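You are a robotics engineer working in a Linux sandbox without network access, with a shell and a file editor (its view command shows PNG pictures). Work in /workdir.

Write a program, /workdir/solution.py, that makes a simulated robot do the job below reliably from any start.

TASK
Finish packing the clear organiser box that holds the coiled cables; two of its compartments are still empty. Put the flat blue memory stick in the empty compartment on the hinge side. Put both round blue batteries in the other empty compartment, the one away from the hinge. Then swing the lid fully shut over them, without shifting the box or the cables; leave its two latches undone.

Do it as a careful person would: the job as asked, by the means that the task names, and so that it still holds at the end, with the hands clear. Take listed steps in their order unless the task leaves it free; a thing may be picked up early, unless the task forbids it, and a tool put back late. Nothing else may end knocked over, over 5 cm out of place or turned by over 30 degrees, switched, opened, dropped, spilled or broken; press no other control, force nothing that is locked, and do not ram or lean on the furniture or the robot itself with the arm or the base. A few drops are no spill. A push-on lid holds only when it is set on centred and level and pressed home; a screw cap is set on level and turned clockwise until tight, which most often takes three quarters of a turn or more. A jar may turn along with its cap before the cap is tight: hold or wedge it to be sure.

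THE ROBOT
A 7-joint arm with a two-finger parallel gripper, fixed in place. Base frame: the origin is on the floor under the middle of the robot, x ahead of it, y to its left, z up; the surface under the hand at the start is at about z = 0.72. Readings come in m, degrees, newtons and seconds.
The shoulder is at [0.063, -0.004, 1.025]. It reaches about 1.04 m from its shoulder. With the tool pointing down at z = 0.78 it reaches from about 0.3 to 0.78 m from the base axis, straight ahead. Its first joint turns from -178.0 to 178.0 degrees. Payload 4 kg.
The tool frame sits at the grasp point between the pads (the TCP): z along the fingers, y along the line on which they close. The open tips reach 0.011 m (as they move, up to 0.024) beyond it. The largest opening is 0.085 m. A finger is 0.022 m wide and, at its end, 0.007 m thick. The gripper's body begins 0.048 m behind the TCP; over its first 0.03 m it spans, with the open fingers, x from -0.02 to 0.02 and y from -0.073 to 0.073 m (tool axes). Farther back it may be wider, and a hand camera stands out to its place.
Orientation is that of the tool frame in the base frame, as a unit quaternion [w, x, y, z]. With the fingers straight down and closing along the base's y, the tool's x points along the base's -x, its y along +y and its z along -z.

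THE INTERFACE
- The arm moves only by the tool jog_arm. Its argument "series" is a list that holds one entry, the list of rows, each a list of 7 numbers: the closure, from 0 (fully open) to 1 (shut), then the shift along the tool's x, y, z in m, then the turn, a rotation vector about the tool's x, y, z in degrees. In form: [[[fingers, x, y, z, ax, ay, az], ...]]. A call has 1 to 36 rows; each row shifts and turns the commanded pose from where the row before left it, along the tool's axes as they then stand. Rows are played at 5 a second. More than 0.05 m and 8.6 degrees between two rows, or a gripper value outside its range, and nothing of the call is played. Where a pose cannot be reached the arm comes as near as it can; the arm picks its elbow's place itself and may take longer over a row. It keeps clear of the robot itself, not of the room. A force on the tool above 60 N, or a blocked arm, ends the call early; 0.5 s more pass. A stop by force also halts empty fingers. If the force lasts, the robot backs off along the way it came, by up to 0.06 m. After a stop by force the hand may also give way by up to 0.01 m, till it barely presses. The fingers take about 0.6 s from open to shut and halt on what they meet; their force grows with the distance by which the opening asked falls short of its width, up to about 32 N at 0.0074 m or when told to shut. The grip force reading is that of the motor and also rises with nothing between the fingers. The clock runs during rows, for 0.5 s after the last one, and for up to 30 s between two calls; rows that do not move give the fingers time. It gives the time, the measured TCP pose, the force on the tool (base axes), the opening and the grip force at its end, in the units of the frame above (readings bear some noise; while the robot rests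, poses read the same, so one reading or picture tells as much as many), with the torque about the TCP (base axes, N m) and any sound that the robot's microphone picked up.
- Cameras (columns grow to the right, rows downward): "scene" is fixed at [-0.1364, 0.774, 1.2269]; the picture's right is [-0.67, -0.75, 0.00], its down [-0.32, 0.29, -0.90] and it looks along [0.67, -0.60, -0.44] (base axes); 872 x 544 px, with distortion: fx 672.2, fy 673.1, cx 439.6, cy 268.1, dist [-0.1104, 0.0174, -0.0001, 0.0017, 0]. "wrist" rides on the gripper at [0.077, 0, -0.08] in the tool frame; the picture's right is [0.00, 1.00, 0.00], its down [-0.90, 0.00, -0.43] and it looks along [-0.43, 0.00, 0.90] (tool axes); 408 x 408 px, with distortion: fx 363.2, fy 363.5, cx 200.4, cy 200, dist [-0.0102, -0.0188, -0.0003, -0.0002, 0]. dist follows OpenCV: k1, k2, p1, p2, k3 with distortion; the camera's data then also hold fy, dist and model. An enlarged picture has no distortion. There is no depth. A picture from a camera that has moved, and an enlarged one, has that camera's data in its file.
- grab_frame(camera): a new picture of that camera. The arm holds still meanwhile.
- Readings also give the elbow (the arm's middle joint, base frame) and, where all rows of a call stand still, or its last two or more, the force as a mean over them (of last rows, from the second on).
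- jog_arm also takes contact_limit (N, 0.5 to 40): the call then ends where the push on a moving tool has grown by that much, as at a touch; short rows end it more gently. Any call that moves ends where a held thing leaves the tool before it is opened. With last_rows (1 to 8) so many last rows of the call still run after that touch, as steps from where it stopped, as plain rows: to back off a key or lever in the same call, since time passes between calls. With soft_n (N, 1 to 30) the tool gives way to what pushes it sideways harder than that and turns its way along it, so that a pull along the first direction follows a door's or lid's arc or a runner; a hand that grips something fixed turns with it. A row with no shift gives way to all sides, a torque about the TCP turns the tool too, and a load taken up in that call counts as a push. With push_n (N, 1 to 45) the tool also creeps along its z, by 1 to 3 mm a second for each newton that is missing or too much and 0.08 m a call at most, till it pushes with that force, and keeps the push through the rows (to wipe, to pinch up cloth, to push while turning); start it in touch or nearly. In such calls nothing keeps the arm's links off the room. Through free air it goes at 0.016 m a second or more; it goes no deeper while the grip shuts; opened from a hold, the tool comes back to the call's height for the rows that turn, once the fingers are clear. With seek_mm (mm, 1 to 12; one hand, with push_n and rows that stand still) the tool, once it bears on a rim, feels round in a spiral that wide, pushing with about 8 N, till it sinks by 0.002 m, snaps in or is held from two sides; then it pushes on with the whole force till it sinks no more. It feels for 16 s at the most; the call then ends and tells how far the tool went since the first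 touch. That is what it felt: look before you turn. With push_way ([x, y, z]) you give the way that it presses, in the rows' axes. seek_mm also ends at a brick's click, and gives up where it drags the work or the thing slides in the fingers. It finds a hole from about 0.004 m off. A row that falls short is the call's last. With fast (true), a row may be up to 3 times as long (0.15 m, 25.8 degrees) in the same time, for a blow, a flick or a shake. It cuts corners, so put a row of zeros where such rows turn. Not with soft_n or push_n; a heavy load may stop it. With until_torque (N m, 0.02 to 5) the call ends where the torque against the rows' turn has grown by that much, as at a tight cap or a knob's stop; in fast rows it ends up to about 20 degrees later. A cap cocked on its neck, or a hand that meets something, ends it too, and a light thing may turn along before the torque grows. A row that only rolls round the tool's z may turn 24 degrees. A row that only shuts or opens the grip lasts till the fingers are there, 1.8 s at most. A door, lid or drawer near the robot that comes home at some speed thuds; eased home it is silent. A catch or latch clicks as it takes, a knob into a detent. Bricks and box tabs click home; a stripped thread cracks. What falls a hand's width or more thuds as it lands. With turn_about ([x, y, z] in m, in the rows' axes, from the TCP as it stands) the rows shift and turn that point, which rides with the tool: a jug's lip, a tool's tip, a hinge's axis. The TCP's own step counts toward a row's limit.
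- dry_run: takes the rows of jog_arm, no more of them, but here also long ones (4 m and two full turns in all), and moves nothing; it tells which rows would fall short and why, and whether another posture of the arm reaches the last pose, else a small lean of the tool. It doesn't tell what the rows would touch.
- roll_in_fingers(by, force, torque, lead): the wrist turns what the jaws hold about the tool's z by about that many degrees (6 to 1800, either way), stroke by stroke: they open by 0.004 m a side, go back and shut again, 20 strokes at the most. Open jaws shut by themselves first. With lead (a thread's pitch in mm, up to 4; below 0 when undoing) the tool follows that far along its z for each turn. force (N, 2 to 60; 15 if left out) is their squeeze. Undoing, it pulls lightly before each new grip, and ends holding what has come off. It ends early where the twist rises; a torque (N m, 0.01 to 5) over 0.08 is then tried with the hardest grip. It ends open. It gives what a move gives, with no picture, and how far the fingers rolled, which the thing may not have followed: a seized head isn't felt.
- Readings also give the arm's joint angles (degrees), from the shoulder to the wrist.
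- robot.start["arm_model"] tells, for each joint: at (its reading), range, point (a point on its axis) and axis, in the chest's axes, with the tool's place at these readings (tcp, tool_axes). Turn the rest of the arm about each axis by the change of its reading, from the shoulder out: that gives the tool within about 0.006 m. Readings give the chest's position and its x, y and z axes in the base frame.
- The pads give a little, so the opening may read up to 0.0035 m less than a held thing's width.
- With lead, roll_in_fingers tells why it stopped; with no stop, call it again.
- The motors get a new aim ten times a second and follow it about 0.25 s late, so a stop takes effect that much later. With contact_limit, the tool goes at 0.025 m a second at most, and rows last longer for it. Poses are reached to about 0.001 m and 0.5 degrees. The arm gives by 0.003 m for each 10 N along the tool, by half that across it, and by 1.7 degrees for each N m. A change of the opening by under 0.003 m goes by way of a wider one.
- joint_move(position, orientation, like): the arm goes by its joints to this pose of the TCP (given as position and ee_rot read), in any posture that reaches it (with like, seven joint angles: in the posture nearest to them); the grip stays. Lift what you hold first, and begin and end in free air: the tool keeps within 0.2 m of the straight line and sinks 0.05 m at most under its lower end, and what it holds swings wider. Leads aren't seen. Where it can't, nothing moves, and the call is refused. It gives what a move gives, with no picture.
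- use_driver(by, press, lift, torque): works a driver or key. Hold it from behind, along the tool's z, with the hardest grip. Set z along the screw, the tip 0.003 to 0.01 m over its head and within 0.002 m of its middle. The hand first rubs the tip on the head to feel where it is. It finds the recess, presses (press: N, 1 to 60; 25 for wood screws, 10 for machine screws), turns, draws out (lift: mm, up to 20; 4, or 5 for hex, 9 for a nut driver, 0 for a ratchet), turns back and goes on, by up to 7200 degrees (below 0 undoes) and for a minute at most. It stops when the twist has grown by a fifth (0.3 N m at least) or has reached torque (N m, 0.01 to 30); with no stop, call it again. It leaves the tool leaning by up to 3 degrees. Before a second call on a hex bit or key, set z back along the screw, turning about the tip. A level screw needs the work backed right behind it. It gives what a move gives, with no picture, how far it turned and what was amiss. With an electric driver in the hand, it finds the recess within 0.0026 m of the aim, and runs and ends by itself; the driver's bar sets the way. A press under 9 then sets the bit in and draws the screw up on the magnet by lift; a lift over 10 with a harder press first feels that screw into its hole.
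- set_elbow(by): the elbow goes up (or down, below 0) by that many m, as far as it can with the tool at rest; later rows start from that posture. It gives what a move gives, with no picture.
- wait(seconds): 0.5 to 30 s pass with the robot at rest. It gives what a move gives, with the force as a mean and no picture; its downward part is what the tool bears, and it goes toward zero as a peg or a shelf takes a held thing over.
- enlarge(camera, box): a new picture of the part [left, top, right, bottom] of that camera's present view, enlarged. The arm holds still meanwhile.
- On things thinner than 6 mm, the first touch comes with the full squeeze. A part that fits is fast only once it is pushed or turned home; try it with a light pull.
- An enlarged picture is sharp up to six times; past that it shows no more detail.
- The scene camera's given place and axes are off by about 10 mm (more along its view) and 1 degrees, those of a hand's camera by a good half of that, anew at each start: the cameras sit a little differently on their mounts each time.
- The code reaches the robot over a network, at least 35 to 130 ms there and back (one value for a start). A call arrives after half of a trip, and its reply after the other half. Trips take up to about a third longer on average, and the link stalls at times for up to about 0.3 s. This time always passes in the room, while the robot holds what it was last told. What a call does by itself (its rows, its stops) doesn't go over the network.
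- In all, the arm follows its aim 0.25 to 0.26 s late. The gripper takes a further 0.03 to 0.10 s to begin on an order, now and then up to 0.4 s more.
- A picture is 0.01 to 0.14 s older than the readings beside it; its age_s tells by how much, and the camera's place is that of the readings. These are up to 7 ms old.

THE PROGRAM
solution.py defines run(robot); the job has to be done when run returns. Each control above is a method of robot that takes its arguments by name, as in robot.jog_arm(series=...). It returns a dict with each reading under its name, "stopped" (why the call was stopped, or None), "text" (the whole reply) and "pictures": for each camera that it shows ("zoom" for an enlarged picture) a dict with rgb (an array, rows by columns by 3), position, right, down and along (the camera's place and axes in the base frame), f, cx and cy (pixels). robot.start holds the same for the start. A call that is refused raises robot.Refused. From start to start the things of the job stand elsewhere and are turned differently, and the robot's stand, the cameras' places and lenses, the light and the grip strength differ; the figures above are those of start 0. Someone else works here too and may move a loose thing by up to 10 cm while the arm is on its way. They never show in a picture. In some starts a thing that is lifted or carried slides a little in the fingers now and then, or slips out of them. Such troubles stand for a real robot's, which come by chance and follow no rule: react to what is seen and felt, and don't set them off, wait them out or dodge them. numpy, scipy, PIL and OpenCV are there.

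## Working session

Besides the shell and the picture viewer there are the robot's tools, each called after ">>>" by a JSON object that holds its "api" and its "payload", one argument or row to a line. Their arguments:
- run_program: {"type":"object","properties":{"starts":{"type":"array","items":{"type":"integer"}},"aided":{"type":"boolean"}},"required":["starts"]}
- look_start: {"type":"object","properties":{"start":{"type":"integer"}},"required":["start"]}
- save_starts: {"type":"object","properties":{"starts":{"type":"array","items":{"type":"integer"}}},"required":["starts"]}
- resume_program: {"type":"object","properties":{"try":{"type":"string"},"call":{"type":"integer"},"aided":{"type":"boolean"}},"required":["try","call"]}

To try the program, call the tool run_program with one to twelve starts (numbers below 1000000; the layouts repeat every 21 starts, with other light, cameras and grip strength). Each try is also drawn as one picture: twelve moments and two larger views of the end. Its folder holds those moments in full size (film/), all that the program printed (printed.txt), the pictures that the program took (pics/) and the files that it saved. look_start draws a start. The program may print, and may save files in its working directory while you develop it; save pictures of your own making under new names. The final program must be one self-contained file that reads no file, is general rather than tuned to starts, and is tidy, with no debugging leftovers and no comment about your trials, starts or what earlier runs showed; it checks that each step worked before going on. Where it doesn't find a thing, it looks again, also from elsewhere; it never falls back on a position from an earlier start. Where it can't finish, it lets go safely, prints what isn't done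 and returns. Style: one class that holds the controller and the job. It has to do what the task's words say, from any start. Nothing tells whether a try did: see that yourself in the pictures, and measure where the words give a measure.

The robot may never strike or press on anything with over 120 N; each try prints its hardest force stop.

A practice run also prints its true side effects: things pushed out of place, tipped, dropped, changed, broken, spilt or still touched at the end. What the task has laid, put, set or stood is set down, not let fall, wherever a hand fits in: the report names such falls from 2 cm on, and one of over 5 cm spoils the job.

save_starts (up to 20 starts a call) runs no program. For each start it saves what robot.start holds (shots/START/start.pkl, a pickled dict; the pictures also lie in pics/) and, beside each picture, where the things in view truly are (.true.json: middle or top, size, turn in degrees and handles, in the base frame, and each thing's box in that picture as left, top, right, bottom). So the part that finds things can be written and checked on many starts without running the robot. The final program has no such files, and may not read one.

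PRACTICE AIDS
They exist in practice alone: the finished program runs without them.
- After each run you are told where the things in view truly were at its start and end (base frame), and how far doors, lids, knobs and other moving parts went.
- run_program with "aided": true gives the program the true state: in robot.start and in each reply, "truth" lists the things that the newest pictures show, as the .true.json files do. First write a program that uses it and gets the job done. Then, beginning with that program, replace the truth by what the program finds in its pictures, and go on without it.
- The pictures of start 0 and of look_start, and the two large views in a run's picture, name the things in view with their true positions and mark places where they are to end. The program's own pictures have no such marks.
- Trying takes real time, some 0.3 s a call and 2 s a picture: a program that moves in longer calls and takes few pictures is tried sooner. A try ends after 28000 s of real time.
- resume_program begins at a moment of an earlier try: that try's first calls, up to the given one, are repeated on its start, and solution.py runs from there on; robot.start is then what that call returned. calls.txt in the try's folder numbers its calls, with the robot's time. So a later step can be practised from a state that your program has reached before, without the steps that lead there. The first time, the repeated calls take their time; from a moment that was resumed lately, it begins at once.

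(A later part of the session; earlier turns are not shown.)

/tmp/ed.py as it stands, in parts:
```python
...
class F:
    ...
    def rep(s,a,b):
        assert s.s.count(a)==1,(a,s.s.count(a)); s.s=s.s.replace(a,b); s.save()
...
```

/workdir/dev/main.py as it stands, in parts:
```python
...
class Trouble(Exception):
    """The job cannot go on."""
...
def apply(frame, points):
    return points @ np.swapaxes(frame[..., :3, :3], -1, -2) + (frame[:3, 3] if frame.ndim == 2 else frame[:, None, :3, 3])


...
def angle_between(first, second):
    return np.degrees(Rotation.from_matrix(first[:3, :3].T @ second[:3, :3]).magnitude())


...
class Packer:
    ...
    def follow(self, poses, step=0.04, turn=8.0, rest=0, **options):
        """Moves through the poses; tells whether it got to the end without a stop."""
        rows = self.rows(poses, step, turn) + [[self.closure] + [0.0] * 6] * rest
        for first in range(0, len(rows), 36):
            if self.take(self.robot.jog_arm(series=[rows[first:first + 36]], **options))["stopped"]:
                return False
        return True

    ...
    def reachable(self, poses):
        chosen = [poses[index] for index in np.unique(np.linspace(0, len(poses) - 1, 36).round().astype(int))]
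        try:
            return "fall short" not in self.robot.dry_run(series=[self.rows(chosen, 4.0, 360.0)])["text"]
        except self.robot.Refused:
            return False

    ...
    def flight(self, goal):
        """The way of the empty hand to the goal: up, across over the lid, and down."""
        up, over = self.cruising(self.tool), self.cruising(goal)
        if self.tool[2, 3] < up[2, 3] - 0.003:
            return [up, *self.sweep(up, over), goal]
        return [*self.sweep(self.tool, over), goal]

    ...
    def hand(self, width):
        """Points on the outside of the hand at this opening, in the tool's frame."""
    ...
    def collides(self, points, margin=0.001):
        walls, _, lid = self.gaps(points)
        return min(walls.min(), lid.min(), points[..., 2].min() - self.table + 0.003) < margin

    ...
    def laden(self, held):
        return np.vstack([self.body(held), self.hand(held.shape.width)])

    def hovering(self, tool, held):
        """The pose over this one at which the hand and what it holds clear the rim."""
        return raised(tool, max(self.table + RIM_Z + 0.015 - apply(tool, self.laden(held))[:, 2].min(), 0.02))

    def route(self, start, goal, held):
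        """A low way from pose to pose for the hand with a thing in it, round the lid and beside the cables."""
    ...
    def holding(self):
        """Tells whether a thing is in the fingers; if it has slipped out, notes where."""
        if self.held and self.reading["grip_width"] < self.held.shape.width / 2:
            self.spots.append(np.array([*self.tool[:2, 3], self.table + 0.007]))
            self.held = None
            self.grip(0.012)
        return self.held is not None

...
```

```bash
cd /workdir; sed -n 800,1190p dev/main.py
```

```text
            x, y, rise, yaw, pitch, roll = states.T
            tools = self.box @ pose(np.column_stack([self.column + x, row + y, 0 * x]), yaw, pitch, roll) @ np.linalg.inv(in_hand)
            points = apply(tools, np.vstack([body, hand]))
            lift = rest - points[..., 2].min(1) + np.abs(rise)
            points[..., 2] += lift[:, None]
            tools[:, 2, 3] += lift
            drop = points[:, :len(body), 2].mean(1) - rest - shape.height / 2
            cost = self.crowding(points[:, :len(body)]) + self.crowding(points[:, len(body):]) + (drop / 0.008) ** 2
            cost += self.strain(tools) + (pitch / 30) ** 2 + (roll / 60) ** 2 + (1 - tools[:, :3, 0] @ start[:3, 0]) / 10
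            for other in self.packed[kind]:
                beside = apply(np.linalg.inv(other.pose) @ tools @ in_hand, np.array([[-0.025, 0, 0], [0.025, 0, 0]]))[..., 1]
                cost += shortfall(self.gap_to(other, points), 0.001, 0.0015)
                cost += shortfall(beside * np.sign(beside.sum(1, keepdims=True) + 1e-9), 0.009, 0.003)
            if kind == "battery" and not self.packed[kind]:
                cost += (0.012 - y) / 0.003 + (np.sin(np.radians(yaw)) / 0.2) ** 2
            return cost, tools

        yaws = (40, -40, 140, -140) if kind == "stick" else (0, 180)
        starts = [(0, y, rise) for y in (-0.007, 0.007) for rise in (0.002, 0.014)] if self.packed[kind] else [(0, 0, 0)]
        states = np.array([(*start, yaw, 0, 0) for yaw in yaws for start in starts], float)
        moves = np.vstack([np.zeros(6), np.eye(6), -np.eye(6)]) * (0.003, 0.003, 0.003, 6, 6, 6)
        for scale in (1, 1, 1, 1, 0.5, 0.5, 0.5, 0.5, 0.25, 0.25, 0.25, 0.12, 0.12):
            trials = states[:, None] + moves * scale
            cost = rate(trials.reshape(-1, 6))[0].reshape(len(states), -1)
            states = trials[np.arange(len(states)), cost.argmin(1)]
            states = states[cost.min(1) < cost.min() * 3 + 10]
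        cost, tools = rate(states)
        return float(cost.min()), tools[np.argmin(cost)]

    def plan_grasps(self, thing, clutter):
        """Ways to pick a thing up, best first: the tool's pose, the opening, and the pose of the release."""
        shape, frame, spare = thing.shape, thing.pose, thing.pose[2, 3] - self.table - thing.shape.height / 2
        alongs, rises = (-0.014, -0.007, 0, 0.007, 0.014), (0, 0.004)
        if spare < 0.005:
            frame, alongs, rises = pose(frame[:3, 3] - (0, 0, max(spare - FLOOR_Z, 0)), bearing(frame[:3, 0])), alongs[1:4], (0,)
        rolls = (0,) if shape.kind == "stick" else (0, -12, 12, -24, 24)
        options = []
        for yaw, lean, along in itertools.product((0, 180), (0, -12, 12, -22, 22, -30, 30), alongs):
            picks = []
            for roll, play, rise in itertools.product(rolls, (0.013, 0.008), rises):
                tool = pose((along, 0, 0), roll=roll) @ hand_pose(yaw=yaw, lean=lean) @ pose((0, 0, -self.tip(shape.width)))
                lowest = apply(tool, self.hand(shape.width))[:, 2].min() + shape.height / 2 - rise
                tool = frame @ tool @ pose((0, 0, lowest / -tool[2, 2]))
                points = apply(tool, self.hand(shape.width + play))
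                cost = (self.crowding(points) + clutter(points) + self.strain(tool) + self.strain(raised(tool, 0.04))
                        + (lean / 40) ** 2 + (roll / 18) ** 2 + (along / 0.016) ** 2 + (0.013 - play) / 0.016 + rise / 0.004)
                cost += 15 * sum(angle_between(tool, other) < 15 for other in self.failures_near(thing))
                if not self.collides(points):
                    picks.append((float(cost), tool, shape.width + play))
            options += sorted(picks, key=lambda pick: pick[0])[:1]
        plans = []
        for cost, tool, opening in sorted(options, key=lambda option: option[0])[:36]:
            if len(plans) >= 12 and cost > min(plan[0] for plan in plans):
                break
            more, release = self.plan_release(self.gripped(tool, Thing(shape, frame)), tool)
            plans.append((cost + more, tool, opening, release))
        return [plan[1:] for plan in sorted(plans, key=lambda plan: plan[0])]

    def failures_near(self, thing):
        return [grasp for grasp in self.failed_grasps if np.linalg.norm((grasp - thing.pose)[:2, 3]) < 0.025]

    def choose_grasp(self, thing, clutter):
        """The best grasp and opening that the arm can carry through, or None if the thing is hemmed in."""
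        if len(self.failures_near(thing)) < 3:
            for grasp, opening, release in self.plan_grasps(thing, clutter):
                held = self.gripped(grasp, thing)
                lifted, hover = self.hovering(grasp, held), self.hovering(release, held)
                if self.reachable([*self.flight(grasp), lifted, *self.route(lifted, hover, held)[::2], hover, release]):
                    return grasp, opening
        return None

    def plan_drag(self, thing, clutter):
        """Where the fingertips begin and end, on top of a thing, to slide or roll it to where it can be gripped."""
        shape, middle, yaw = thing.shape, thing.pose[:3, 3], bearing(thing.pose[:3, 0])
        rolls = shape.kind == "battery"
        grasp = hand_pose(middle + (0, 0, self.tip(shape.width) - shape.height / 2), yaw)
        fingers, body = apply(grasp, self.hand(shape.width + 0.013)), self.body(thing)
        options = []
        for way, length in itertools.product((-90, 90) if rolls else range(0, 360, 45), (0.006, 0.012, 0.018, 0.026)):
            ahead = pose(yaw=yaw + way)[:3, 0]
            passing = body + np.linspace(0, length, 8)[1:, None, None] * ahead
            cost = self.crowding(fingers + length * ahead) + clutter(fingers + length * ahead) + clutter(passing).mean()
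            cost += 100 * self.collides(passing, -0.0015) + length / 0.05
            for turn, lean, lead in itertools.product((0, 180), (0, -15, 15), (0, 0.004, 0.008)):
                start = hand_pose(middle + lead * ahead + (0, 0, shape.height / 2), yaw + way + turn, lean) @ pose((0, 0, -self.tip(0)))
                stroke = np.array([start, shifted(start, length * ahead * (1 + rolls))])
                tips = apply(stroke, self.hand(0.005))
                more = (self.crowding(tips) + self.strain(stroke)).max() + 100 * self.collides(tips) + abs(lean) / 5 + lead / 0.01
                options.append((cost + more, stroke))
        for cost, stroke in sorted(options, key=lambda option: option[0])[:10]:
            if cost < 100 and self.reachable([*self.flight(stroke[0]), stroke[1]]):
                return stroke
        raise Trouble(f"the {shape.kind} lies where the hand cannot take it")

    @staticmethod
    def gripped(tool, thing):
        """A thing as it sits in the hand when the fingers have shut on it."""
        local = np.linalg.inv(tool) @ thing.pose
        along = local[:3, 0] * (1, 0, 1) / np.hypot(local[0, 0], local[2, 0])
        across = np.array([0, np.sign(local[1, 1]), 0])
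        local[:3, :3], local[1, 3] = np.column_stack([along, across, np.cross(along, across)]), 0
        return Thing(thing.shape, local)

    def laden(self, held):
        return np.vstack([self.body(held), self.hand(held.shape.width)])

    def hovering(self, tool, held):
        """The pose over this one at which the hand and what it holds clear the rim."""
        return raised(tool, max(self.table + RIM_Z + 0.015 - apply(tool, self.laden(held))[:, 2].min(), 0.02))

    def route(self, start, goal, held):
        """A low way from pose to pose for the hand with a thing in it, round the lid and beside the cables."""
        points = self.laden(held)
        height = max(start[2, 3], goal[2, 3])
        ring = [apply(self.box, np.array([x, y, height - self.table])) for x in (-0.2, self.column, 0.2)
                for y in (-0.16, -0.03, 0.05, 0.19) if x != self.column or abs(y) > 0.1]
        way = goal[:3, 3] - start[:3, 3]
        early = start[:3, 3] + way * min(0.1 / max(np.linalg.norm(way), 1e-6), 0.5)

        def leg(first, last):
            poses = self.sweep(first, last, 0.02, 6.0)
            walls, cables, lid = self.gaps(apply(poses, points))
            x, y, z = apply(np.linalg.inv(self.box), (poses @ held.pose)[:, :3, 3]).T
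            astray = ((np.abs(x) < RIM_X) & (np.abs(y) < RIM_Y)
                      & ((np.abs(x - self.column) > CELL_X + 0.003) | (np.abs(y - ROWS[held.shape.kind]) > CELL_Y)))
            risk = shortfall(np.minimum(walls, cables), 0.008, 0.003) + shortfall(lid, 0.012, 0.003) + self.strain(poses) / 3
            return risk.max() + 0.02 * len(poses) + 0.3 * astray.sum() + 8 * max(z.max() - 0.07, 0), list(poses)

        def stops(frame, places):
            return [shifted(frame, place - frame[:3, 3]) for place in places]

        firsts = stops(start, [start[:3, 3], early, *ring]) + [self.cruising(start)]
        lasts = stops(goal, [goal[:3, 3], *ring]) + [self.cruising(goal)]
        outs = [leg(start, stop) for stop in firsts]
        ins = [leg(stop, goal) for stop in lasts]
        far = np.linalg.norm(way) > 0.2
        best = (np.inf, None)
        for i, j in sorted(itertools.product(range(len(outs)), range(len(ins))), key=lambda at: outs[at[0]][0] + ins[at[1]][0]):
            cost = outs[i][0] + ins[j][0] + 0.5 * (far and i == 0)
            if cost < best[0]:
                more, middle = leg(firsts[i], lasts[j])
                best = min(best, (cost + more, outs[i][1] + middle + ins[j][1]), key=lambda option: option[0])
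        return best[1]

    # ------------------------------------------------------------------ picking and placing

    def outline_near(self, pic, thing, scale):
        """The outline of all the blue in and round the place where a thing is expected."""
        pixel = np.linalg.norm(thing.pose[:3, 3] - self.camera(pic)[0]) / pic["f"]
        blobs = self.blobs(self.blue(pic) & self.region(pic, self.body(thing, scale)), pixel)
        return cv2.convexHull(np.vstack(blobs))[:, 0] if blobs else None

    def still_there(self, thing):
        """Tells whether a thing under the hand lies where it was found, as far as the camera can see it."""
        pic = self.picture()
        if self.behind_lid(pic, self.body(thing)):
            return True
        outline = self.outline_near(pic, thing, (1.4, 1.7, 1.2))
        if outline is None:
            return False
        seen, misfit = self.fit_thing([(pic, outline)], thing, (0.01, 0.01, 0.001, 10, 1, 0))
        shift = np.abs(apply(np.linalg.inv(thing.pose), seen.pose[:3, 3]))
        return misfit < 0.002 and shift[0] < 0.006 and shift[1] < 0.003 and angle_between(seen.pose, thing.pose) < 8

    def drag(self, start, end):
        self.failed_grasps.clear()
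        self.grip(0.005)
        self.fly(raised(start, 0.1))
        if not self.lower(raised(start, 0.03), 0.008, 5.0):
            self.settle(raised(start, 0.03))
            touched = self.lower(raised(start, 0.005), 0.003, 2.0) or self.lower(raised(start, -0.004), 0.001, 2.0)
            if touched and self.tool[2, 3] < start[2, 3] + 0.008:
                self.follow([shifted(self.tool, (end - start)[:3, 3])], 0.002, push_n=2.0)

    def pick(self, thing, grasp, opening):
        """Picks a thing up; tells whether it is held."""
        shape = thing.shape
        self.failed_grasps.append(grasp)
        self.grip(opening)
        self.fly(raised(grasp, 0.1))
        if self.lower(raised(grasp, 0.03), 0.008, 5.0) or not self.still_there(thing):
            return False
        self.settle(raised(grasp, 0.03))
        if not self.lower(raised(grasp, 0.005), 0.003):
            self.lower(raised(grasp, -0.003), 0.001)
        if self.tool[2, 3] > grasp[2, 3] + 0.004:
            return False
        self.follow([raised(self.tool, 0.0007)])
        self.grip(0)
        if not shape.width - 0.0045 < self.reading["grip_width"] < shape.width + 0.002:
            self.grip(opening)
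            return False
        self.failed_grasps.pop()
        self.held = self.gripped(self.tool, thing)
        if self.source is None or not self.in_box(thing.pose[:3, 3]):
            self.source = self.tool
        self.spots = [spot for spot in self.spots if self.gap_to(thing, spot) > 0.005]
        self.follow([self.hovering(self.tool, self.held)], 0.008)
        return self.holding()

    def holding(self):
        """Tells whether a thing is in the fingers; if it has slipped out, notes where."""
        if self.held and self.reading["grip_width"] < self.held.shape.width / 2:
            self.spots.append(np.array([*self.tool[:2, 3], self.table + 0.007]))
            self.held = None
            self.grip(0.012)
        return self.held is not None

    def follow_slide(self, pic):
        """Corrects the held thing's pose from where its blue part begins and ends in a picture."""
        thing, ends = Thing(self.held.shape, self.tool @ self.held.pose), np.array([[0, 0], [1, -1]])
        outline = self.outline_near(pic, thing, (1.6, 0.006 / thing.shape.width, 1.5))
        if outline is None:
            return
        errors = self.outline_errors(pic, outline, thing, ends)
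        if abs(errors.sum()) > 0.005:                  # one end lies in shadow or in front of another blue thing
            ends = ends[:, [np.argmin(np.abs(errors))]]
        if np.abs(self.outline_errors(pic, outline, thing, ends)).max() > 0.0017:
            thing, _ = self.fit_thing([(pic, outline)], thing, (0.004, 0, 0.006, 0, 8, 0), ends)
            self.held = Thing(thing.shape, np.linalg.inv(self.tool) @ thing.pose)

    def carry(self, goal):
        """Brings the held thing over a pose; tells whether it is still held."""
        if not self.follow(self.route(self.tool, self.hovering(goal, self.held), self.held), 0.025, 7.0, rest=1) and self.holding():
            raise Trouble("the arm was stopped on its way: " + self.reading["stopped"])
        return self.holding()

    def release(self, touched):
        if touched:
            self.follow([raised(self.tool, 0.002)])
        width, self.held = self.held.shape.width, None
        self.grip(width + 0.004)
        self.follow([raised(self.tool, 0.03)], 0.004)

    def place(self):
        """Carries the held thing to its compartment and lays it there, or else puts it back for a new grip."""
        for _ in range(3):
            if not self.carry(self.plan_release(self.held, self.tool)[1]):
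                return
            pic = self.picture()
            if not self.box_in_place(pic):
                break
            self.follow_slide(pic)
            _, goal = self.plan_release(self.held, self.tool)
            hover = self.hovering(goal, self.held)
            if angle_between(hover, self.tool) > 20:
                continue
            self.follow([hover], 0.008, 4.0, rest=1)
            self.settle(hover)
            touched = self.lower(raised(goal, 0.006)) or self.lower(raised(goal, 0.0018), 0.001)
            if not self.holding():
                return
            if self.tool[2, 3] < goal[2, 3] + 0.008:
                return self.release(touched)
            self.follow([hover], 0.005)
        self.put_back()

    def put_back(self):
        """Sets the held thing down on the table."""
        if self.holding() and self.carry(self.source):
            touched = self.lower(raised(self.source, 0.001))
            self.spots.append(np.array([*self.tool[:2, 3], self.table + 0.007]))
            self.release(touched)

    def pack(self, kind):
        """Makes one attempt to get a further thing of this kind into its compartment."""
        thing, wide = self.seek(kind)
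        if self.lies_well(thing):
            self.packed[kind].append(thing)
            return
        clutter = self.clutter(wide, thing)
        plan = self.choose_grasp(thing, clutter)
        if plan is None:
            self.drag(*self.plan_drag(thing, clutter))
        elif self.pick(thing, *plan):
            self.place()
        elif not self.in_box(thing.pose[:3, 3]):
            self.withdraw()
            return
        self.withdraw()
        self.take_stock()

    def withdraw(self):
        self.follow([raised(self.tool, 0.03)], 0.01)
        self.follow([self.cruising(self.tool)], 0.025)

    # ------------------------------------------------------------------ the lid

    def lid_path(self, side, tilt, lean, gap):
        """Poses that bring the lid down with its free edge between the fingers.

        The edge rests on the lower finger, which lies as flat as the arm allows and keeps drawing back
        from the hinge, so that it does not wedge the box away.
        """
        ahead, slant = 14, np.radians(lean)
        angles = np.r_[np.arange(self.lid - ahead, 20, -3.0), np.arange(18, 2.9, -1.5)]
        depths = np.interp(angles, (3, 18, 55), (0.003, 0.017, min(0.031, 0.036 * np.cos(slant))))
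        edges = apply(self.lid_frame(pose(), angles), np.array([[0, -LID_LENGTH, 0]]))[:, 0]
        frames = self.box @ pose(edges, roll=np.minimum(90 - ahead - angles, tilt))
        tool = pose((0, gap / 2, 0.011 * abs(np.sin(slant)))) @ hand_pose(yaw=side, lean=lean) @ pose((0, 0, -self.tip(gap)))
        tool[0, 3] = 0.03 * tool[0, 2]
        return frames @ pose(depths[:, None] * (0, 0, -1)) @ tool

    def look_at_lid(self):
        """Tells whether the lid still stands up, and notes its angle."""
        self.grip(1)
        pics = []
        for x in (0.06, -0.06):
            self.look_down(apply(self.box, np.array([x, -0.03, 0])), 0.45)
            pics.append(self.picture())
        score, angle = self.find_lid(pics, self.box)
        if score > 0.33:
            self.lid = angle
        return score > 0.33

    def swing_lid(self):
        gap, options = 0.046, []
        for side, tilt, lean in itertools.product((0, 180), (60, 50, 40, 30, 20), (0, -16, 16, -32, 32)):
            path = self.lid_path(side, tilt, lean, gap)
            options.append((self.strain(path).max() + (60 - tilt) / 10 + (lean / 40) ** 2, path))
        for _, path in sorted(options, key=lambda option: option[0]):
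            above = shifted(path[0], -0.055 * self.lid_frame(self.box, self.lid)[:3, 1])
            away = shifted(path[-1], self.box[:3, :3] @ (0, -0.014, 0))
            if self.reachable([*self.flight(above), *path[::2], away]):
                break
        else:
            raise Trouble("the arm cannot follow the lid")
        self.grip(gap)
        self.fly(above)
        self.settle(above)
        if self.follow([path[0]], 0.004, contact_limit=3.0):
            self.follow(path[:-8])
            self.follow(path[-8:], 0.002)
            self.follow([away], 0.0015)
            self.follow([shifted(away, self.box[:3, :3] @ (0, -0.015, 0.01))], 0.01)
        self.withdraw()

    def press_lid(self):
        """Presses lightly on the front of the lid; tells whether it lies on the rim."""
        options = self.box @ hand_pose((0, -0.045, RIM_Z + LID_THICKNESS + self.tip(0) + 0.001), np.arange(0, 360, 90))
        shut = options[np.argmin(self.strain(options))]
        self.grip(0.008)
        self.fly(raised(shut, 0.04))
        touched = self.lower(raised(shut, 0.006), 0.003) or self.lower(raised(shut, -0.005), 0.0006)
        height = self.tool[2, 3] - shut[2, 3]
        self.follow([raised(self.tool, 0.01)], 0.002)
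        self.withdraw()
        return touched and abs(height) < 0.0035

    def shut_lid(self):
        self.look_at_lid()
        for _ in range(3):
            self.swing_lid()
            if not self.look_at_lid() and self.press_lid():
                return
        raise Trouble("the lid is not fully shut")

    # ------------------------------------------------------------------ the job

    def missing(self):
        """The kinds of the things that are not packed yet, in the task's order."""
        return [kind for kind, count in WANTED.items() for _ in range(count - len(self.packed[kind]))]

    def let_go(self):
        try:
            self.put_back()
        except (Trouble, self.robot.Refused):
            if self.holding():
                self.release(self.lower(raised(self.tool, self.table - self.tool[2, 3])))
        self.withdraw()

    def run(self):
        try:
            self.find_box()
            for _ in range(ATTEMPTS):
                if self.missing():
                    self.pack(self.missing()[0])
            if self.missing():
                raise Trouble("too many attempts failed")
            self.shut_lid()
            print("The stick and both batteries are packed and the lid is shut.")
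        except (Trouble, self.robot.Refused) as trouble:
            undone = [f"packing a {kind}" for kind in self.missing()] + ["shutting the lid"]
            print(f"Stopped: {trouble}. Not done: {', '.join(undone)}.")
            self.let_go()


def run(robot):
    Packer(robot).run()
```

```bash
cd /workdir; cat dev/wrap.py; cat dev/x_drop.py; cat dev/brief.sh; cat dev/odd.py; cat dev/mk.sh; ls runs
```

```text
# ---------------- debug wrapper
import pickle, time, traceback
class Spy:
    def __init__(s, robot, log):
        s.now = []; s.r = robot; s.log = log; s.Refused = robot.Refused; s.start = robot.start; s.n = 0; s.truth = {}
    def __getattr__(s, name):
        f = getattr(s.r, name)
        def g(**k):
            o = f(**k); s.n += 1
            if 'truth' in o: s.now = o['truth']
            s.log.append((s.n, name, {a: b for a, b in k.items()}, o))
            for t in o.get('truth', []):
                if t['name'] in ('clear organiser box', 'marker pen'):
                    v = (t['centre'], t['yaw']); w = s.truth.get(t['name'], v); s.truth[t['name']] = v
                    if v != w: s.say('MOVED', t['name'], w, v)
            extra = [l for l in o['text'].split('\n') if 'sound' in l.lower() or 'heard' in l.lower() or 'thud' in l or 'click' in l]
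            if extra: s.say('SOUND', extra)
            if name == 'dry_run' and 'fall short' in o['text']: s.say('dry', o['text'][:160])
            if name == 'joint_move': s.say('JOINT_MOVE')
            if o.get('stopped') and 'as much as was asked' not in o['stopped']: s.say('STOP', o['stopped'][:150])
            return o
        return g
    def say(s, *a): s.lines.append(f'[{s.n}] ' + ' '.join(str(x) for x in a))
def mm(v): return np.round(np.asarray(v) * 1e3, 1).tolist()
def ang(f): return [round(float(a), 1) for a in Rotation.from_matrix(f[:3, :3]).as_euler('ZYX', degrees=True)]
class Debug(Packer):
    def say(s, *a): s.robot.say(*a)
    def inbox(s, f): g = np.linalg.inv(s.box) @ f; return mm(g[:3, 3]), ang(g)
    def snap(s, tag): s.robot.log.append((s.robot.n, 'state', tag, {k: v for k, v in s.__dict__.items() if k not in ('robot', 'place', 'find_box', 'paths')} | {'packed': {k: [(tuple(t.shape), t.pose) for t in v] for k, v in s.packed.items()}, 'held': s.held and (tuple(s.held.shape), s.held.pose)}))
    def measure_box(s, *a):
        r = super().measure_box(*a); s.say('measure_box', r, r and (mm(s.box[:3, 3]), ang(s.box), s.lid, s.column, mm(s.mount))); s.snap('box'); return r
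    def find_lid(s, *a):
        r = super().find_lid(*a); s.say('lid', np.round(r, 2)); return r
    def picture(s, *a):
        p = super().picture(*a); s.robot.log[-1][3]['pictures'] = {'p': p}; return p
    def fit_box(s, pics, guesses, cal):
        b, l = super().fit_box(pics, guesses, cal); d = np.linalg.inv(guesses[0]) @ b
        s.say('  fit_box', len(pics), mm(d[:3, 3]), ang(d)[0], [int((l[:, 3] == a).sum()) for a in (0, 1)], mm(s.mount) if cal else ''); return b, l
    def fit_thing(s, views, start, spread, ends=None):
        t, m = super().fit_thing(views, start, spread, ends); d = np.linalg.inv(start.pose) @ t.pose
        if len(views) == 1 or m < 0.0012: s.say('  fit', len(views), start.shape.kind, mm(d[:3, 3]), ang(d), 'misfit', mm(m), 'SLID' * (ends is not None))
        if len(views) == 2: s.fits = getattr(s, 'fits', []) + [mm(m)]
        return t, m
    def identify(s, *a):
        s.fits = []; t = super().identify(*a)
        if t is None or len(s.fits) > 3: s.say('ODD identify', s.fits, t and (t.shape[:3], mm(t.pose[:3, 3]), ang(t.pose)))
        return t
    def right_way_round(s, thing, pics):
        t = super().right_way_round(thing, pics); o = Thing(t.shape, t.pose @ pose((-t.shape.metal, 0, 0), 180))
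        T = [x for x in s.robot.now if x['name'] in ('usb stick', 'aa battery')]
        e = min(((x['centre'] - t.pose[:3, 3]) @ t.pose[:3, :3] for x in T), key=np.linalg.norm, default=np.zeros(3))
        v = [round(float(sum(s.metal_shows(p, k) for p in pics)), 2) for k in (t, o)]
        s.say('WRONG' if np.abs(e).max() > 0.003 else 'WEAK' if v[0] - v[1] < 0.1 else '  metal', t.shape.kind, v, mm(e)); return t
    def outline_near(s, pic, thing, scale):
        o = super().outline_near(pic, thing, scale)
        if s.held: s.say('  ends', o is not None and mm(s.outline_errors(pic, o, thing, np.array([[0, 0], [1, -1]]))), s.truly())
        return o
    def still_there(s, t):
        r = super().still_there(t)
        if not r: s.say('NOT THERE')
        return r
    def box_in_place(s, *a):
        r = super().box_in_place(*a)
        if not r: s.say('BOX NOT IN PLACE')
        return r
    def survey(s, *a):
        s.say('survey', a); return super().survey(*a)
    def drag(s, a, b):
        s.snap('drag'); s.say('DRAG', s.inbox(a), mm((np.linalg.inv(s.box) @ (b - a))[:2, 3])); super().drag(a, b); s.say('DRAGGED', s.reading['wrist_force'], s.inbox(s.tool)[0])
    def put_back(s):
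        s.say('PUT BACK'); super().put_back()
    def inspect(s, spot):
        r = super().inspect(spot); s.say('inspect', mm(spot[:2]), r[0] and (r[0].shape.kind, s.inbox(r[0].pose))); return r
    def take_stock(s):
        super().take_stock(); s.say('STOCK', {k: [s.inbox(t.pose) for t in v] for k, v in s.packed.items()}); s.snap('stock')
    def plan_grasps(s, thing, wide):
        s.quiet = True; t = time.time(); r = super().plan_grasps(thing, wide); s.quiet = False
        if r: g = np.linalg.inv(thing.pose) @ r[0][0]; s.say('grasp', mm(g[:3, 3]), ang(g), mm(r[0][1]), 'n', len(r), 't', round(time.time() - t, 1))
        return r
    def truly(s):
        if not s.held: return ''
        kind = s.held.shape.kind
        T = [t for t in getattr(s.robot, 'now', []) if t['name'] == {'stick': 'usb stick', 'battery': 'aa battery'}[kind]]
        if not T or not s.held: return ''
        t = min(T, key=lambda t: np.linalg.norm(t['centre'] - s.tool[:3, 3])); f = s.tool @ s.held.pose
        return f"true-est {mm((t['centre'] - f[:3, 3]) @ f[:3, :3])} tilt {t.get('tilt')} est {np.degrees(np.arcsin(f[2, 0])):.0f}"
    def plan_release(s, held, *a):
        c, tool = super().plan_release(held, *a)
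        if not getattr(s, 'quiet', 0) and np.linalg.norm((tool - s.tool)[:2, 3]) < 0.04:
            w, _, l = s.gaps(apply(tool, s.hand(held.shape.width + 0.004))); b = s.gaps(apply(tool, s.body(held)))[0]
            s.say('release', round(c, 1), s.inbox(tool @ held.pose), 'gaps', mm([w.min(), l.min(), b.min()]))
        return c, tool
    def release(s, touched):
        s.say('let go', touched, s.inbox(s.tool @ s.held.pose)[0], s.truly()); super().release(touched)
    def pick(s, *a):
        s.snap('pick'); r = super().pick(*a); s.say('PICK', r, s.reading['grip_width'], s.reading['joint angles'], 't', s.reading['clock']); s.snap('picked'); return r
    def place(s):
        super().place(); s.snap('placed')
    def lower(s, goal, *a):
        r = super().lower(goal, *a); s.say('  lower', r, mm((s.tool - goal)[:3, 3]), s.reading['grip_width']); return r
    def press_lid(s):
        r = super().press_lid(); s.say('PRESS', r); return r
    def lid_path(s, *a):
        p = super().lid_path(*a); s.paths = getattr(s, 'paths', []) + [(a, p[-1])]; return p
    def swing_lid(s):
        s.snap('swing'); super().swing_lid(); s.say('SWUNG', min(s.paths, key=lambda o: angle_between(o[1], s.tool))[0], s.reading['joint angles']); s.paths = []
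def run(robot):
    log = []; spy = Spy(robot, log); spy.lines = []
    try:
        job = Debug(spy); globals().get('custom', Debug.run)(job)
    except Exception:
        spy.say(traceback.format_exc()); print('CRASH')
    finally:
        open('dbg.txt', 'w').write('\n'.join(spy.lines) + '\n'); pickle.dump(log, open('log.pkl', 'wb'))
ATTEMPTS = 40
def dropper(job, plan):
    """plan: list of (kind, x, y, bottom z, yaw, roll) in the box frame (mm)."""
    plain = job.place
    def place():
        if not plan or plan[0][0] != job.held.shape.kind[0]: return plain()
        _, x, y, z, yaw, roll = plan.pop(0)
        opts = [job.box @ pose((x / 1e3, y / 1e3, z / 1e3 + job.held.shape.height / 2), yaw + t, 0, roll) @ np.linalg.inv(job.held.pose) for t in (0, 180)]
        g = min(opts, key=lambda g: job.strain(g) + job.crowding(apply(g, job.hand(0.03))))
        job.carry(g); job.settle(job.hovering(g, job.held)); job.lower(g, 0.003)
        if not job.holding(): return
        w = job.held.shape.width; job.held = None; job.grip(w + 0.006); job.spots.append(np.array([*job.tool[:2, 3], 0.727]))
        job.follow([raised(job.tool, 0.02)], 0.004); job.robot.grab_frame(camera='wrist')
        T = [t for t in job.robot.now if t['name'] in ('usb stick', 'aa battery')]
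        job.say('DROP', (x, y, z, yaw), [(mm(apply(np.linalg.inv(job.box), np.array(t['centre']))), t.get('tilt')) for t in sorted(T, key=lambda t: np.linalg.norm(t['centre'] - job.tool[:3, 3]))[:1]])
    job.place = place
PLANS = [[('s', 115, -25, 30, 90, 0), ('s', 67, -48, 30, 0, 0), ('b', 112, -25, 30, 90, 0), ('b', 67, -8, 32, 90, 0)],
         [('s', 85, 30, 34, 20, 0), ('s', 60, 5, 34, 70, 0), ('b', 85, -32, 34, 10, 0), ('b', 67, 12, 30, 0, 0)],
         [('s', 0, -31, 38, 30, 0), ('b', 60, -76, 30, 0, 0), ('b', 30, -35, 38, 0, 0)]]
def custom(job):
    job.find_box(); dropper(job, list(PLANS[int(abs(job.box[0, 3]) * 1e3 > 170) + int(job.box[0, 3] * 1e3 > 250)])); job.find_box = lambda: None; job.run()
#!/bin/bash
# brief.sh RUNPREFIX
for d in /workdir/runs/$1*; do echo "== $(basename $d)"; grep -vE "lower False|  metal|fit 2|fit_box|inspect .*\('|^\[[0-9]*\] grasp|PLACE True|PICK True" $d/dbg.txt | sed -e 's/, /,/g' -e 's/-0\.0\b/0/g' -e 's/\b0\.0\b/0/g' | cut -c1-${2:-170}; done
import sys,glob,re,numpy as np,subprocess
for d in sorted(sum((glob.glob(f'/workdir/runs/{r}*') for r in sys.argv[1:]),[]),key=lambda d:(d.split('/')[-1][:3],int(d.split('start')[-1]))):
    L=open(d+'/dbg.txt').read().split('\n'); out=[]; mv=[]; ends=[]; go=[]; ins=0
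    for l in L:
        s=l.replace(', ',',').replace('-0.0','0').replace('.0,',',').replace('.0]',']')
        if 'MOVED' in l: mv.append(l.split(']')[0][1:]+('m' if 'marker' in l else ''))
        elif '  ends' in l:
            m=re.search(r'ends \[(.*?),(.*?)\]',l); e=max(abs(float(m[1])),abs(float(m[2]))) if m else 99
            ends.append(e)
            if e>1.7: out.append(s)
        elif 'let go' in l: go.append(s.split('let go ')[1].split(' tilt')[0].replace('true-est ','e').replace('False ','').replace('True ','T'))
        elif re.search('DRAG|DROP|STOP|SLID|WRONG|WEAK|ODD|NOT |PUT BACK|JOINT_MOVE|None|PICK False|PRESS False|Traceback|Error|dry|measure_box False',l) or ('survey' in l and l!=L[0]): out.append(s)
        elif 'SOUND' in l: out.append(s.replace("SOUND ['heard: ",'').replace("']",''))
        if 'inspect' in l: ins+=1
    print('==',d.split('/')[-1],'moved',','.join(mv),'ends',ends,'inspects',ins); print('  go',*go)
    print('  '+' | '.join(o[:130] for o in out))
print(subprocess.run(['python3','/workdir/dev/slides.py',*sys.argv[1:]],capture_output=True,text=True).stdout)
#!/bin/bash
cd /workdir; cat dev/main.py dev/wrap.py "$@" > solution.py; python3 -m py_compile solution.py
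002_start20
003_start3
004_start3
005_start0
005_start1
005_start10
005_start2
005_start3
005_start4
005_start5
005_start6
005_start7
005_start8
005_start9
006_start18
007_start15
008_start15
009_start3
010_start3
011_start3
012_start3
013_start3
014_start3
015_start3
016_start0
016_start1
016_start2
016_start4
016_start5
016_start8
017_start8
018_start11
018_start2
018_start5
018_start7
019_start1
019_start4
019_start5
019_start6
019_start7
019_start9
020_start24
020_start31
020_start33
020_start34
020_start36
020_start41
021_start32
021_start38
021_start52
```

```bash
cd /workdir; dev/brief.sh 021_start38 200; dev/brief.sh 021_start52 200
```

```text
== 021_start38
[0] survey ((0.58,0.45,0.68),)
[16] lid [ 0.58 88.  ]
[16] lid [ 0.12 66.  ]
[18] measure_box True ([128.0,565.1,718.8],[0.1,0,0],88.0,0.0668,[-0.3,2.5,6.4,5.4,4.2,-2.4])
[48]   fit 1 stick [-3.9,-0.6,-1.0] [-0.6,-1.2,0] misfit 0.6 
[54]   lower True [0.6,-0.2,3.3] 0.0316
[67] DROP (115,-25,30,90) [([115.0,-24.2,5.2],0)]
[76] STOCK {'stick': [],'battery': []}
[85] DRAG ([118.0,-25.0,33.3],[0.4,0,180.0]) [26.0,0.2]
[94]   lower True [0,0.3,5.4] 0.0048
[95] DRAGGED [0.2,0.1,2.6] [144.3,-24.1,34.6]
[104] STOCK {'stick': [],'battery': []}
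[118]   fit 1 stick [-1.1,0.9,-0.1] [0.3,-0.1,0] misfit 0.2 
[120]   lower True [-0.1,1.0,8.2] 0.0303
[120] PICK False 0.0303 [73.5,49.2,11.8,91.2,-26.6,31.7,-134.4] t 178.9
[136]   fit 1 stick [0.2,0,-0.2] [0.3,0.1,0] misfit 0.2 
[141]   lower True [-1.2,0.8,7.6] 0.0312
[141] PICK False 0.0312 [55.9,50.9,-17.9,90.4,18.1,30.2,9.6] t 208.6
[157]   fit 1 stick [0.8,-0.6,-0.4] [0.4,0.2,0] misfit 0.2 
[160]   lower True [-0.8,0.5,9.2] 0.0308
[160] PICK False 0.0308 [64.7,62.2,-14.6,60.4,17.4,70.8,9.9] t 232.3
[171] DRAG ([139.6,-26.4,33.7],[-89.6,0,180.0]) [-0.2,26.0]
[182]   lower True [0,-1.0,5.1] 0.0058
[183] DRAGGED [0.7,-0.6,3.3] [139.3,-1.9,34.9]
[192] STOCK {'stick': [],'battery': []}
[206]   fit 1 stick [-1.6,1.3,-0.2] [0.4,-0.3,0] misfit 0.3 
[213]   lower True [0.7,-0.3,3.5] 0.0313
[223] DROP (67,-48,30,0) [([66.5,-47.9,8.2],0)]
[232] STOCK {'stick': [],'battery': []}
[241] DRAG ([66.6,-44.6,35.1],[-89.9,0,180.0]) [0,18.0]
[252]   lower True [0.2,-1.5,5.3] 0.0045
[253] DRAGGED [-0.3,0.1,1.2] [66.2,-27.7,36.4]
[262] STOCK {'stick': [],'battery': []}
[276]   fit 1 stick [-3.3,0.7,-0.4] [0.3,-0.9,0] misfit 0.5 
[281] MOVED clear organiser box ([0.128,0.563,0.733],0) ([0.128,0.564,0.733],0)
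[281]   lower True [0,0.1,4.0] 0.0263
[283] MOVED clear organiser box ([0.128,0.564,0.733],0) ([0.128,0.562,0.733],-1.0)
[286]   ends [-0.7,-2.1] true-est [0.1,-0.8,1.2] tilt 5 est -4
[286]   fit 1 stick [0.6,0,-0.7] [0,3.7,0] misfit 0.1 SLID
[286] release 0.1 ([66.8,31.4,8.2],[-47.5,4.5,7.5]) gaps [4.6,10.1,4.3]
[290] MOVED clear organiser box ([0.128,0.562,0.733],-1.0) ([0.128,0.562,0.733],0)
[292] let go False [66.7,32.4,10.4] true-est [-0.7,0.4,1.6] tilt 8 est -4
[303] STOCK {'stick': [([65.1,32.8,6.4],[-46.7,0,0])],'battery': []}
[317]   fit 1 battery [-1.3,0.7,0] [0.3,0.1,0] misfit 0.2 
[321]   lower True [0.4,-0.1,3.6] 0.0275
[330] DROP (112,-25,30,90) [([123.8,-24.0,8.2],134)]
[339] STOCK {'stick': [([65.1,32.5,6.7],[-46.7,0,0])],'battery': []}
[353]   fit 1 battery [0.7,-0.9,-0.3] [-1.1,0.1,0] misfit 0.4 
[360]   lower True [1.1,1.3,4.9] 0.0223
[370] DROP (67,-8,32,90) [([70.6,-32.7,10.5],90)]
[379] STOCK {'stick': [([65.1,32.7,6.3],[-46.7,0,0])],'battery': [([71.2,-32.5,9.1],[65.5,0,0])]}
[393]   fit 1 battery [0.9,0.7,0.6] [0.2,0.2,0] misfit 0.5 
[397]   lower True [0.3,-0.2,3.5] 0.0267
[402]   ends [0.9,-0.1] true-est [-0.1,0.6,0.9] tilt 1 est 0
[402] release 17.9 ([63.0,-24.4,23.2],[34.4,0,0]) gaps [3.7,47.1,3.0]
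[408] let go False [62.6,-24.8,24.3] true-est [0.4,0.1,0.7] tilt 1 est 0
[419] STOCK {'stick': [([65.3,32.5,7.2],[-46.7,0,0])],'battery': [([72.0,-33.3,9.9],[64.4,0,0]),([54.0,-26.2,9.9],[59.3,0,0])]}
[424] lid [ 0.57 89.  ]
[431] MOVED clear organiser box ([0.128,0.562,0.733],0) ([0.128,0.563,0.733],-1.0)
[431] SOUND ['heard: thud']
[435] SWUNG (0,30,-32,0.046) [22.5,41.0,-55.0,108.3,-15.1,33.5,-45.7]
[440] lid [ 0.22 76.  ]
[449] MOVED clear organiser box ([0.128,0.563,0.733],-1.0) ([0.129,0.563,0.733],-1.0)
[449]   lower True [-0.5,-0.2,7.0] 0.0083
[450] MOVED clear organiser box ([0.129,0.563,0.733],-1.0) ([0.128,0.563,0.733],-1.0)
[452] PRESS True
== 021_start52
[0] survey ((0.58,0.45,0.68),)
[14] lid [ 0.49 88.  ]
[14] lid [ 0.1 74. ]
[16] measure_box True ([283.9,515.0,720.3],[-0.1,0,0],88.0,0.0668,[-0.4,3.5,-1.1,3.0,5.1,0.9])
[38]   fit 1 stick [-0.5,-0.3,0] [-0.1,-0.1,0] misfit 0.2 
[44]   lower True [0.5,1.3,2.4] 0.0255
[55] DROP (0,-31,38,30) [([-0.9,-32.0,21.7],2)]
[64] STOCK {'stick': [],'battery': []}
[80] ODD identify [1.7,3.2,3.9,0.3,0.4,2.4] (('stick',0.058,0.018),[284.0,483.6,741.6],[30.2,1.1,0.8])
[86]   fit 1 stick [-0.9,0.1,-0.2] [0.4,-0.1,0] misfit 0.4 
[100]   ends [0.8,-2.0] true-est [0,0.2,-0.4] tilt 7 est -9
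[100]   fit 1 stick [-0.4,0,-1.0] [0,-1.5,0] misfit 0 SLID
[100] release 1.2 ([63.0,31.4,7.9],[128.7,5.3,3.0]) gaps [2.7,10.5,3.5]
[107] let go False [62.7,30.2,9.2] true-est [-0.2,0.2,0.3] tilt 6 est -5
[118] WEAK stick [0.3,0.2] [-0.4,-0.7,0.3]
[118] STOCK {'stick': [([62.2,30.8,6.5],[129.3,0,0])],'battery': []}
[134]   fit 1 battery [0.9,-1.0,0.4] [-0.4,0.2,0] misfit 0.4 
[139]   lower True [1.4,0.3,2.0] 0.0276
[150] DROP (60,-76,30,0) [([59.2,-78.1,6.8],14)]
[159] WEAK stick [0.3,0.21] [-0.4,-1.1,0.3]
[159] STOCK {'stick': [([62.3,30.7,6.4],[129.1,0,0])],'battery': []}
[173]   fit 1 battery [2.0,-0.4,0.4] [-0.7,0.4,0] misfit 0.3 
[175]   lower True [0.4,0.4,21.7] 0.0271
[175] PICK False 0.0271 [43.6,58.5,-34.6,76.0,37.3,68.1,-84.7] t 265.2
[192]   fit 1 battery [-0.5,-0.4,0.4] [0.4,-0.1,0] misfit 0.3 
[194]   lower True [0.7,0.4,21.8] 0.0272
[194] PICK False 0.0272 [32.5,72.6,-67.7,75.1,64.5,85.9,80.4] t 296.1
[210]   fit 1 battery [0.7,0.1,0.5] [-0.2,0.3,0] misfit 0.4 
[213]   lower True [0.8,0.7,21.3] 0.0276
[213] PICK False 0.0276 [47.1,56.5,-27.6,76.6,30.8,65.4,-81.4] t 324.4
[224] DRAG ([59.4,-82.5,38.3],[-88.9,0,-180.0]) [0.7,-36.0]
[232]   lower True [0.8,0.5,3.6] 0.0049
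[233] DRAGGED [0.5,-0.5,-0.7] [60.8,-118.8,31.6]
[242] STOCK {'stick': [([62.3,30.7,6.6],[129.2,0,0])],'battery': []}
[256]   fit 1 battery [-2.1,0.5,0.5] [0.1,-0.2,0] misfit 0.4 
[263]   lower True [0.7,-0.2,3.2] 0.0267
[275] DROP (30,-35,38,0) [([7.0,-36.2,13.9],14)]
[284] STOCK {'stick': [([62.8,30.9,7.2],[129.2,0,0])],'battery': []}
[298]   fit 1 battery [0.6,0,-0.3] [-1.6,-0.1,0] misfit 0.5 
[305]   lower True [0.8,-0.9,3.5] 0.0226
[310]   ends [0.5,0.1] true-est [-0.1,-0.1,-0.2] tilt 76 est 0
[310] release 2.2 ([66.8,-25.8,9.0],[0,0,9.7]) gaps [4.3,37.9,6.5]
[316] let go False [68.1,-26.4,11.5] true-est [-0.3,0.1,-0.1] tilt 76 est 0
[327] WEAK stick [0.31,0.23] [0,-0.6,0.3]
[327] STOCK {'stick': [([62.3,30.6,6.2],[129.1,0,0])],'battery': [([68.3,-26.9,9.0],[-0.1,0,0])]}
[335] WRONG battery [1.63,0.26] [1.0,-0.3,4.5]
[341]   fit 1 battery [-0.1,-0.2,1.3] [0.1,-0.2,0] misfit 0.7 
[345]   lower True [0.9,0,4.2] 0.0219
[345] PICK False 0.0219 [28.8,72.8,-58.5,69.7,37.9,71.1,100.6] t 527.5
[354] STOCK {'stick': [([62.8,31.3,7.3],[129.3,0,0])],'battery': [([68.8,-26.1,9.9],[-0.2,0,0])]}
[362] WRONG battery [1.54,0.2] [-0.4,-0.1,4.5]
[368]   fit 1 battery [28.5,4.1,2.1] [8.4,1.9,0] misfit 4.9 
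[368] NOT THERE
[368] PICK False 0.0224 [42.0,62.6,-19.1,64.3,-6.8,73.4,-49.7] t 562.1
[377] STOCK {'stick': [([62.2,30.6,6.4],[129.2,0,0])],'battery': [([68.2,-26.7,9.1],[0.1,0,0])]}
[385] WRONG battery [1.62,0.18] [0.5,0,4.5]
[391]   fit 1 battery [0.4,-0.3,1.3] [-0.4,-0.2,0] misfit 0.8 
[394] MOVED clear organiser box ([0.284,0.513,0.733],0) ([0.284,0.512,0.733],0)
[394]   lower True [1.2,-0.7,3.8] 0.0224
[394] PICK False 0.0224 [30.2,71.2,-54.5,69.2,33.9,70.3,103.1] t 608.4
[403] WEAK stick [0.28,0.22] [-0.2,0.4,0.3]
[403] STOCK {'stick': [([62.7,31.4,6.9],[129.2,0,0])],'battery': [([68.8,-25.9,9.6],[-0.4,0,0])]}
[411] WRONG battery [1.58,0.19] [-0.2,-0.3,4.5]
[411] PUT BACK
```

```bash
cd /workdir; ls runs/021_start38 runs/021_start38/film; ls runs/021_start38/pics | head -80 | tr '\n' ' '; sed -n 104,122p runs/021_start38/calls.txt | cut -c1-120
```

```text
runs/021_start38:
calls.txt
dbg.txt
film
film.png
log.pkl
pics
printed.txt
solution.py

runs/021_start38/film:
00_0s.png
01_17s.png
02_62s.png
03_88s.png
04_113s.png
05_148s.png
06_210s.png
07_261s.png
08_327s.png
09_409s.png
10_563s.png
11_658s.png
000_scene.json 000_scene.png 000_wrist.json 000_wrist.png 002_scene.json 002_scene.png 005_wrist.json 005_wrist.png 008_wrist.json 008_wrist.png 011_zoom.json 011_zoom.png 013_zoom.json 013_zoom.png 016_zoom.json 016_zoom.png 019_zoom.json 019_zoom.png 021_zoom.json 021_zoom.png 024_zoom.json 024_zoom.png 028_wrist.json 028_wrist.png 029_wrist.json 029_wrist.png 030_zoom.json 030_zoom.png 032_wrist.json 032_wrist.png 033_zoom.json 033_zoom.png 037_wrist.json 037_wrist.png 038_wrist.json 038_wrist.png 039_zoom.json 039_zoom.png 041_wrist.json 041_wrist.png 042_zoom.json 042_zoom.png 046_wrist.json 046_wrist.png 047_wrist.json 047_wrist.png 048_zoom.json 048_zoom.png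 050_wrist.json 050_wrist.png 051_zoom.json 051_zoom.png 059_wrist.json 059_wrist.png 083_wrist.json 083_wrist.png 090_wrist.json 090_wrist.png 091_zoom.json 091_zoom.png 093_wrist.json 093_wrist.png 094_zoom.json 094_zoom.png 097_wrist.json 097_wrist.png 098_wrist.json 098_wrist.png 099_zoom.json 099_zoom.png 101_wrist.json 101_wrist.png 102_zoom.json 102_zoom.png 121_wrist.json 121_wrist.png 122_zoom.json 122_zoom.png 125_wrist.json 125_wrist.png 104 157.2 s enlarge
105 158.3 s jog_arm
106 161.3 s jog_arm
107 161.4 s grab_frame
108 161.5 s grab_frame
109 161.5 s enlarge
110 162.9 s jog_arm
111 163.0 s grab_frame
112 163.1 s enlarge
113 167.0 s dry_run
114 168.2 s jog_arm
115 171.8 s jog_arm
116 173.7 s jog_arm
117 175.7 s jog_arm
118 175.8 s grab_frame
119 177.4 s jog_arm
120 178.9 s jog_arm
121 180.2 s jog_arm
122 182.0 s jog_arm
```

```bash
cd /workdir; ls runs/021_start38/pics | tr '\n' ' ' | cut -c1200-2000; cat dev/lg.py | head -40; ls -la runs/021_start38/log.pkl
```

```text
0_wrist.png 131_zoom.json 131_zoom.png 133_wrist.json 133_wrist.png 134_zoom.json 134_zoom.png 141_wrist.json 141_wrist.png 149_wrist.json 149_wrist.png 151_wrist.json 151_wrist.png 152_zoom.json 152_zoom.png 154_wrist.json 154_wrist.png 155_zoom.json 155_zoom.png 162_wrist.json 162_wrist.png 173_wrist.json 173_wrist.png 174_wrist.json 174_wrist.png 175_zoom.json 175_zoom.png 177_wrist.json 177_wrist.png 178_zoom.json 178_zoom.png 185_wrist.json 185_wrist.png 194_wrist.json 194_wrist.png 195_wrist.json 195_wrist.png 196_zoom.json 196_zoom.png 198_wrist.json 198_wrist.png 199_zoom.json 199_zoom.png 220_wrist.json 220_wrist.png 221_zoom.json 221_zoom.png 223_wrist.json 223_wrist.png 224_zoom.json 224_zoom.png 227_wrist.json 227_wrist.png 228_wrist.json 228_wrist.png 229_zoom.json 229_zoom.png
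import pickle,sys,numpy as np,cv2,glob
sys.path.insert(0,'/workdir/dev')
import main as M
from main import *
def load(run):
    f=sorted(glob.glob(f'/workdir/runs/{run}*/log.pkl'))[-1]
    return pickle.load(open(f,'rb'))
def pics(L): return {n:list(o['pictures'].values())[0] for n,name,a,o in L if name in('grab_frame','enlarge')}
def gam(a,g=0.6): return (255*(a/255.)**g).astype('uint8')
def state(L,n,tag=None):
    st=[(m,t,d) for m,name,t,d in L if name=='state' and m<=n and (tag is None or t==tag)][-1][2]
    p=Packer.__new__(Packer); p.__dict__.update(st)
    T=lambda t: Thing(Shape(*t[0]) if not isinstance(t[0],str) else SHAPES[0 if t[0]=='stick' else 2],t[1])
    p.packed={k:[T(t) for t in v] for k,v in st['packed'].items()}
    if st['held']: p.held=T(st['held'])
    return p
def sheet(ims,name,cols=4,size=None):
    if size: ims=[cv2.resize(i,(size,size*i.shape[0]//i.shape[1])) for i in ims]
    h=max(i.shape[0] for i in ims); w=max(i.shape[1] for i in ims); cols=min(cols,len(ims)); rows=-(-len(ims)//cols)
    S=np.zeros((h*rows,w*cols,3),'uint8')
    for k,i in enumerate(ims): S[k//cols*h:k//cols*h+i.shape[0],k%cols*w:k%cols*w+i.shape[1]]=i
    cv2.imwrite(f'/workdir/v/{name}.png',S[...,::-1])
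def lab(im,t): im=np.ascontiguousarray(im); cv2.putText(im,str(t),(4,16),0,0.55,(255,255,0),1); return im
if __name__=='__main__':
    L=load(sys.argv[1]); P=pics(L)
    ns=[int(a) for a in sys.argv[2:]]
    if not ns: print(list(P))
    else: sheet([lab(gam(P[n]['rgb']),n) for n in ns],'s')
-rw-r--r-- 1 agent agent 13069856 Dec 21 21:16 runs/021_start38/log.pkl
```

View /workdir/runs/021_start38/pics/141_wrist.png

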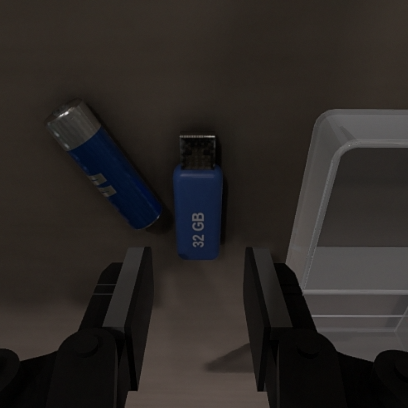

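```bash
cd /workdir/dev; cat > /tmp/e.py <<'EOF'
from ed import F
m=F('main.py')
m.rep("""                if not self.collides(points):
                    picks.append""","""                if not any(self.collides(apply(tool, self.hand(shape.width + play * share))) for share in (1, 0.5, 0)):
                    picks.append""")
m.rep("""                if self.reachable([*self.flight(grasp), lifted, *self.route(lifted, hover, held)[::2], hover, release]):
""","""                way = self.route(lifted, hover, held)
                if way and self.reachable([*self.flight(grasp), lifted, *way[::2], hover, release]):
""")
m.rep('''        """A low way from pose to pose for the hand with a thing in it, round the lid and beside the cables."""''',
'''        """A low way for the hand with a thing in it, round the lid and beside the cables, or None."""''')
m.rep("""        return best[1]

""","""        return None if self.collides(apply(np.array(best[1]), points), 0) else best[1]

""")
m.rep("""        if not self.follow(self.route(self.tool, self.hovering(goal, self.held), self.held), 0.025, 7.0, rest=1) and self.holding():
""","""        way = self.route(self.tool, self.hovering(goal, self.held), self.held)
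        if way is None:
            raise Trouble("there is no free way for the hand")
        if not self.follow(way, 0.025, 7.0, rest=1) and self.holding():
""")
m.rep("""            hover = self.hovering(goal, self.held)
            if angle_between(hover, self.tool) > 20:
""","""            hover = self.hovering(goal, self.held)
            if self.collides(apply(np.array([hover, goal]), self.laden(self.held)), 0):
                break
            if angle_between(hover, self.tool) > 20:
""")
EOF
cat ed.py; PYTHONPATH=. python3 /tmp/e.py; grep -n "share in" main.py; cat lay.py
```

```text
import sys
class F:
    def __init__(s,p): s.p='/workdir/dev/'+p; s.s=open(s.p).read()
    def between(s,a,b,new):
        i=s.s.index(a); j=s.s.index(b,i); s.s=s.s[:i]+new+s.s[j:]; s.save()
    def rep(s,a,b):
        assert s.s.count(a)==1,(a,s.s.count(a)); s.s=s.s.replace(a,b); s.save()
    def save(s): open(s.p,'w').write(s.s)
847:                if not any(self.collides(apply(tool, self.hand(shape.width + play * share))) for share in (1, 0.5, 0)):
import sys,json,glob; sys.path.insert(0,'/workdir/dev')
from lg import *
class R: pass
def layout(i):
    st=pickle.load(open(f'/workdir/shots/{i}/start.pkl','rb')); r=R(); r.start=st; p=Packer(r)
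    T=sum((json.load(open(f)) if isinstance(json.load(open(f)),list) else json.load(open(f))['things'] for f in glob.glob(f'/workdir/shots/{i}/pics/*.true.json')),[])
    c=[t for t in T if 'back right comp' in t['name']][0]
    p.box=pose([*c['top'][:2],.72],c['yaw'])@pose((-.0668,-.0314,0)); p.lid=88.; p.column=.0668
    return p,T
```

```bash
cd /workdir; dev/mk.sh
```

```text
(no output)
```

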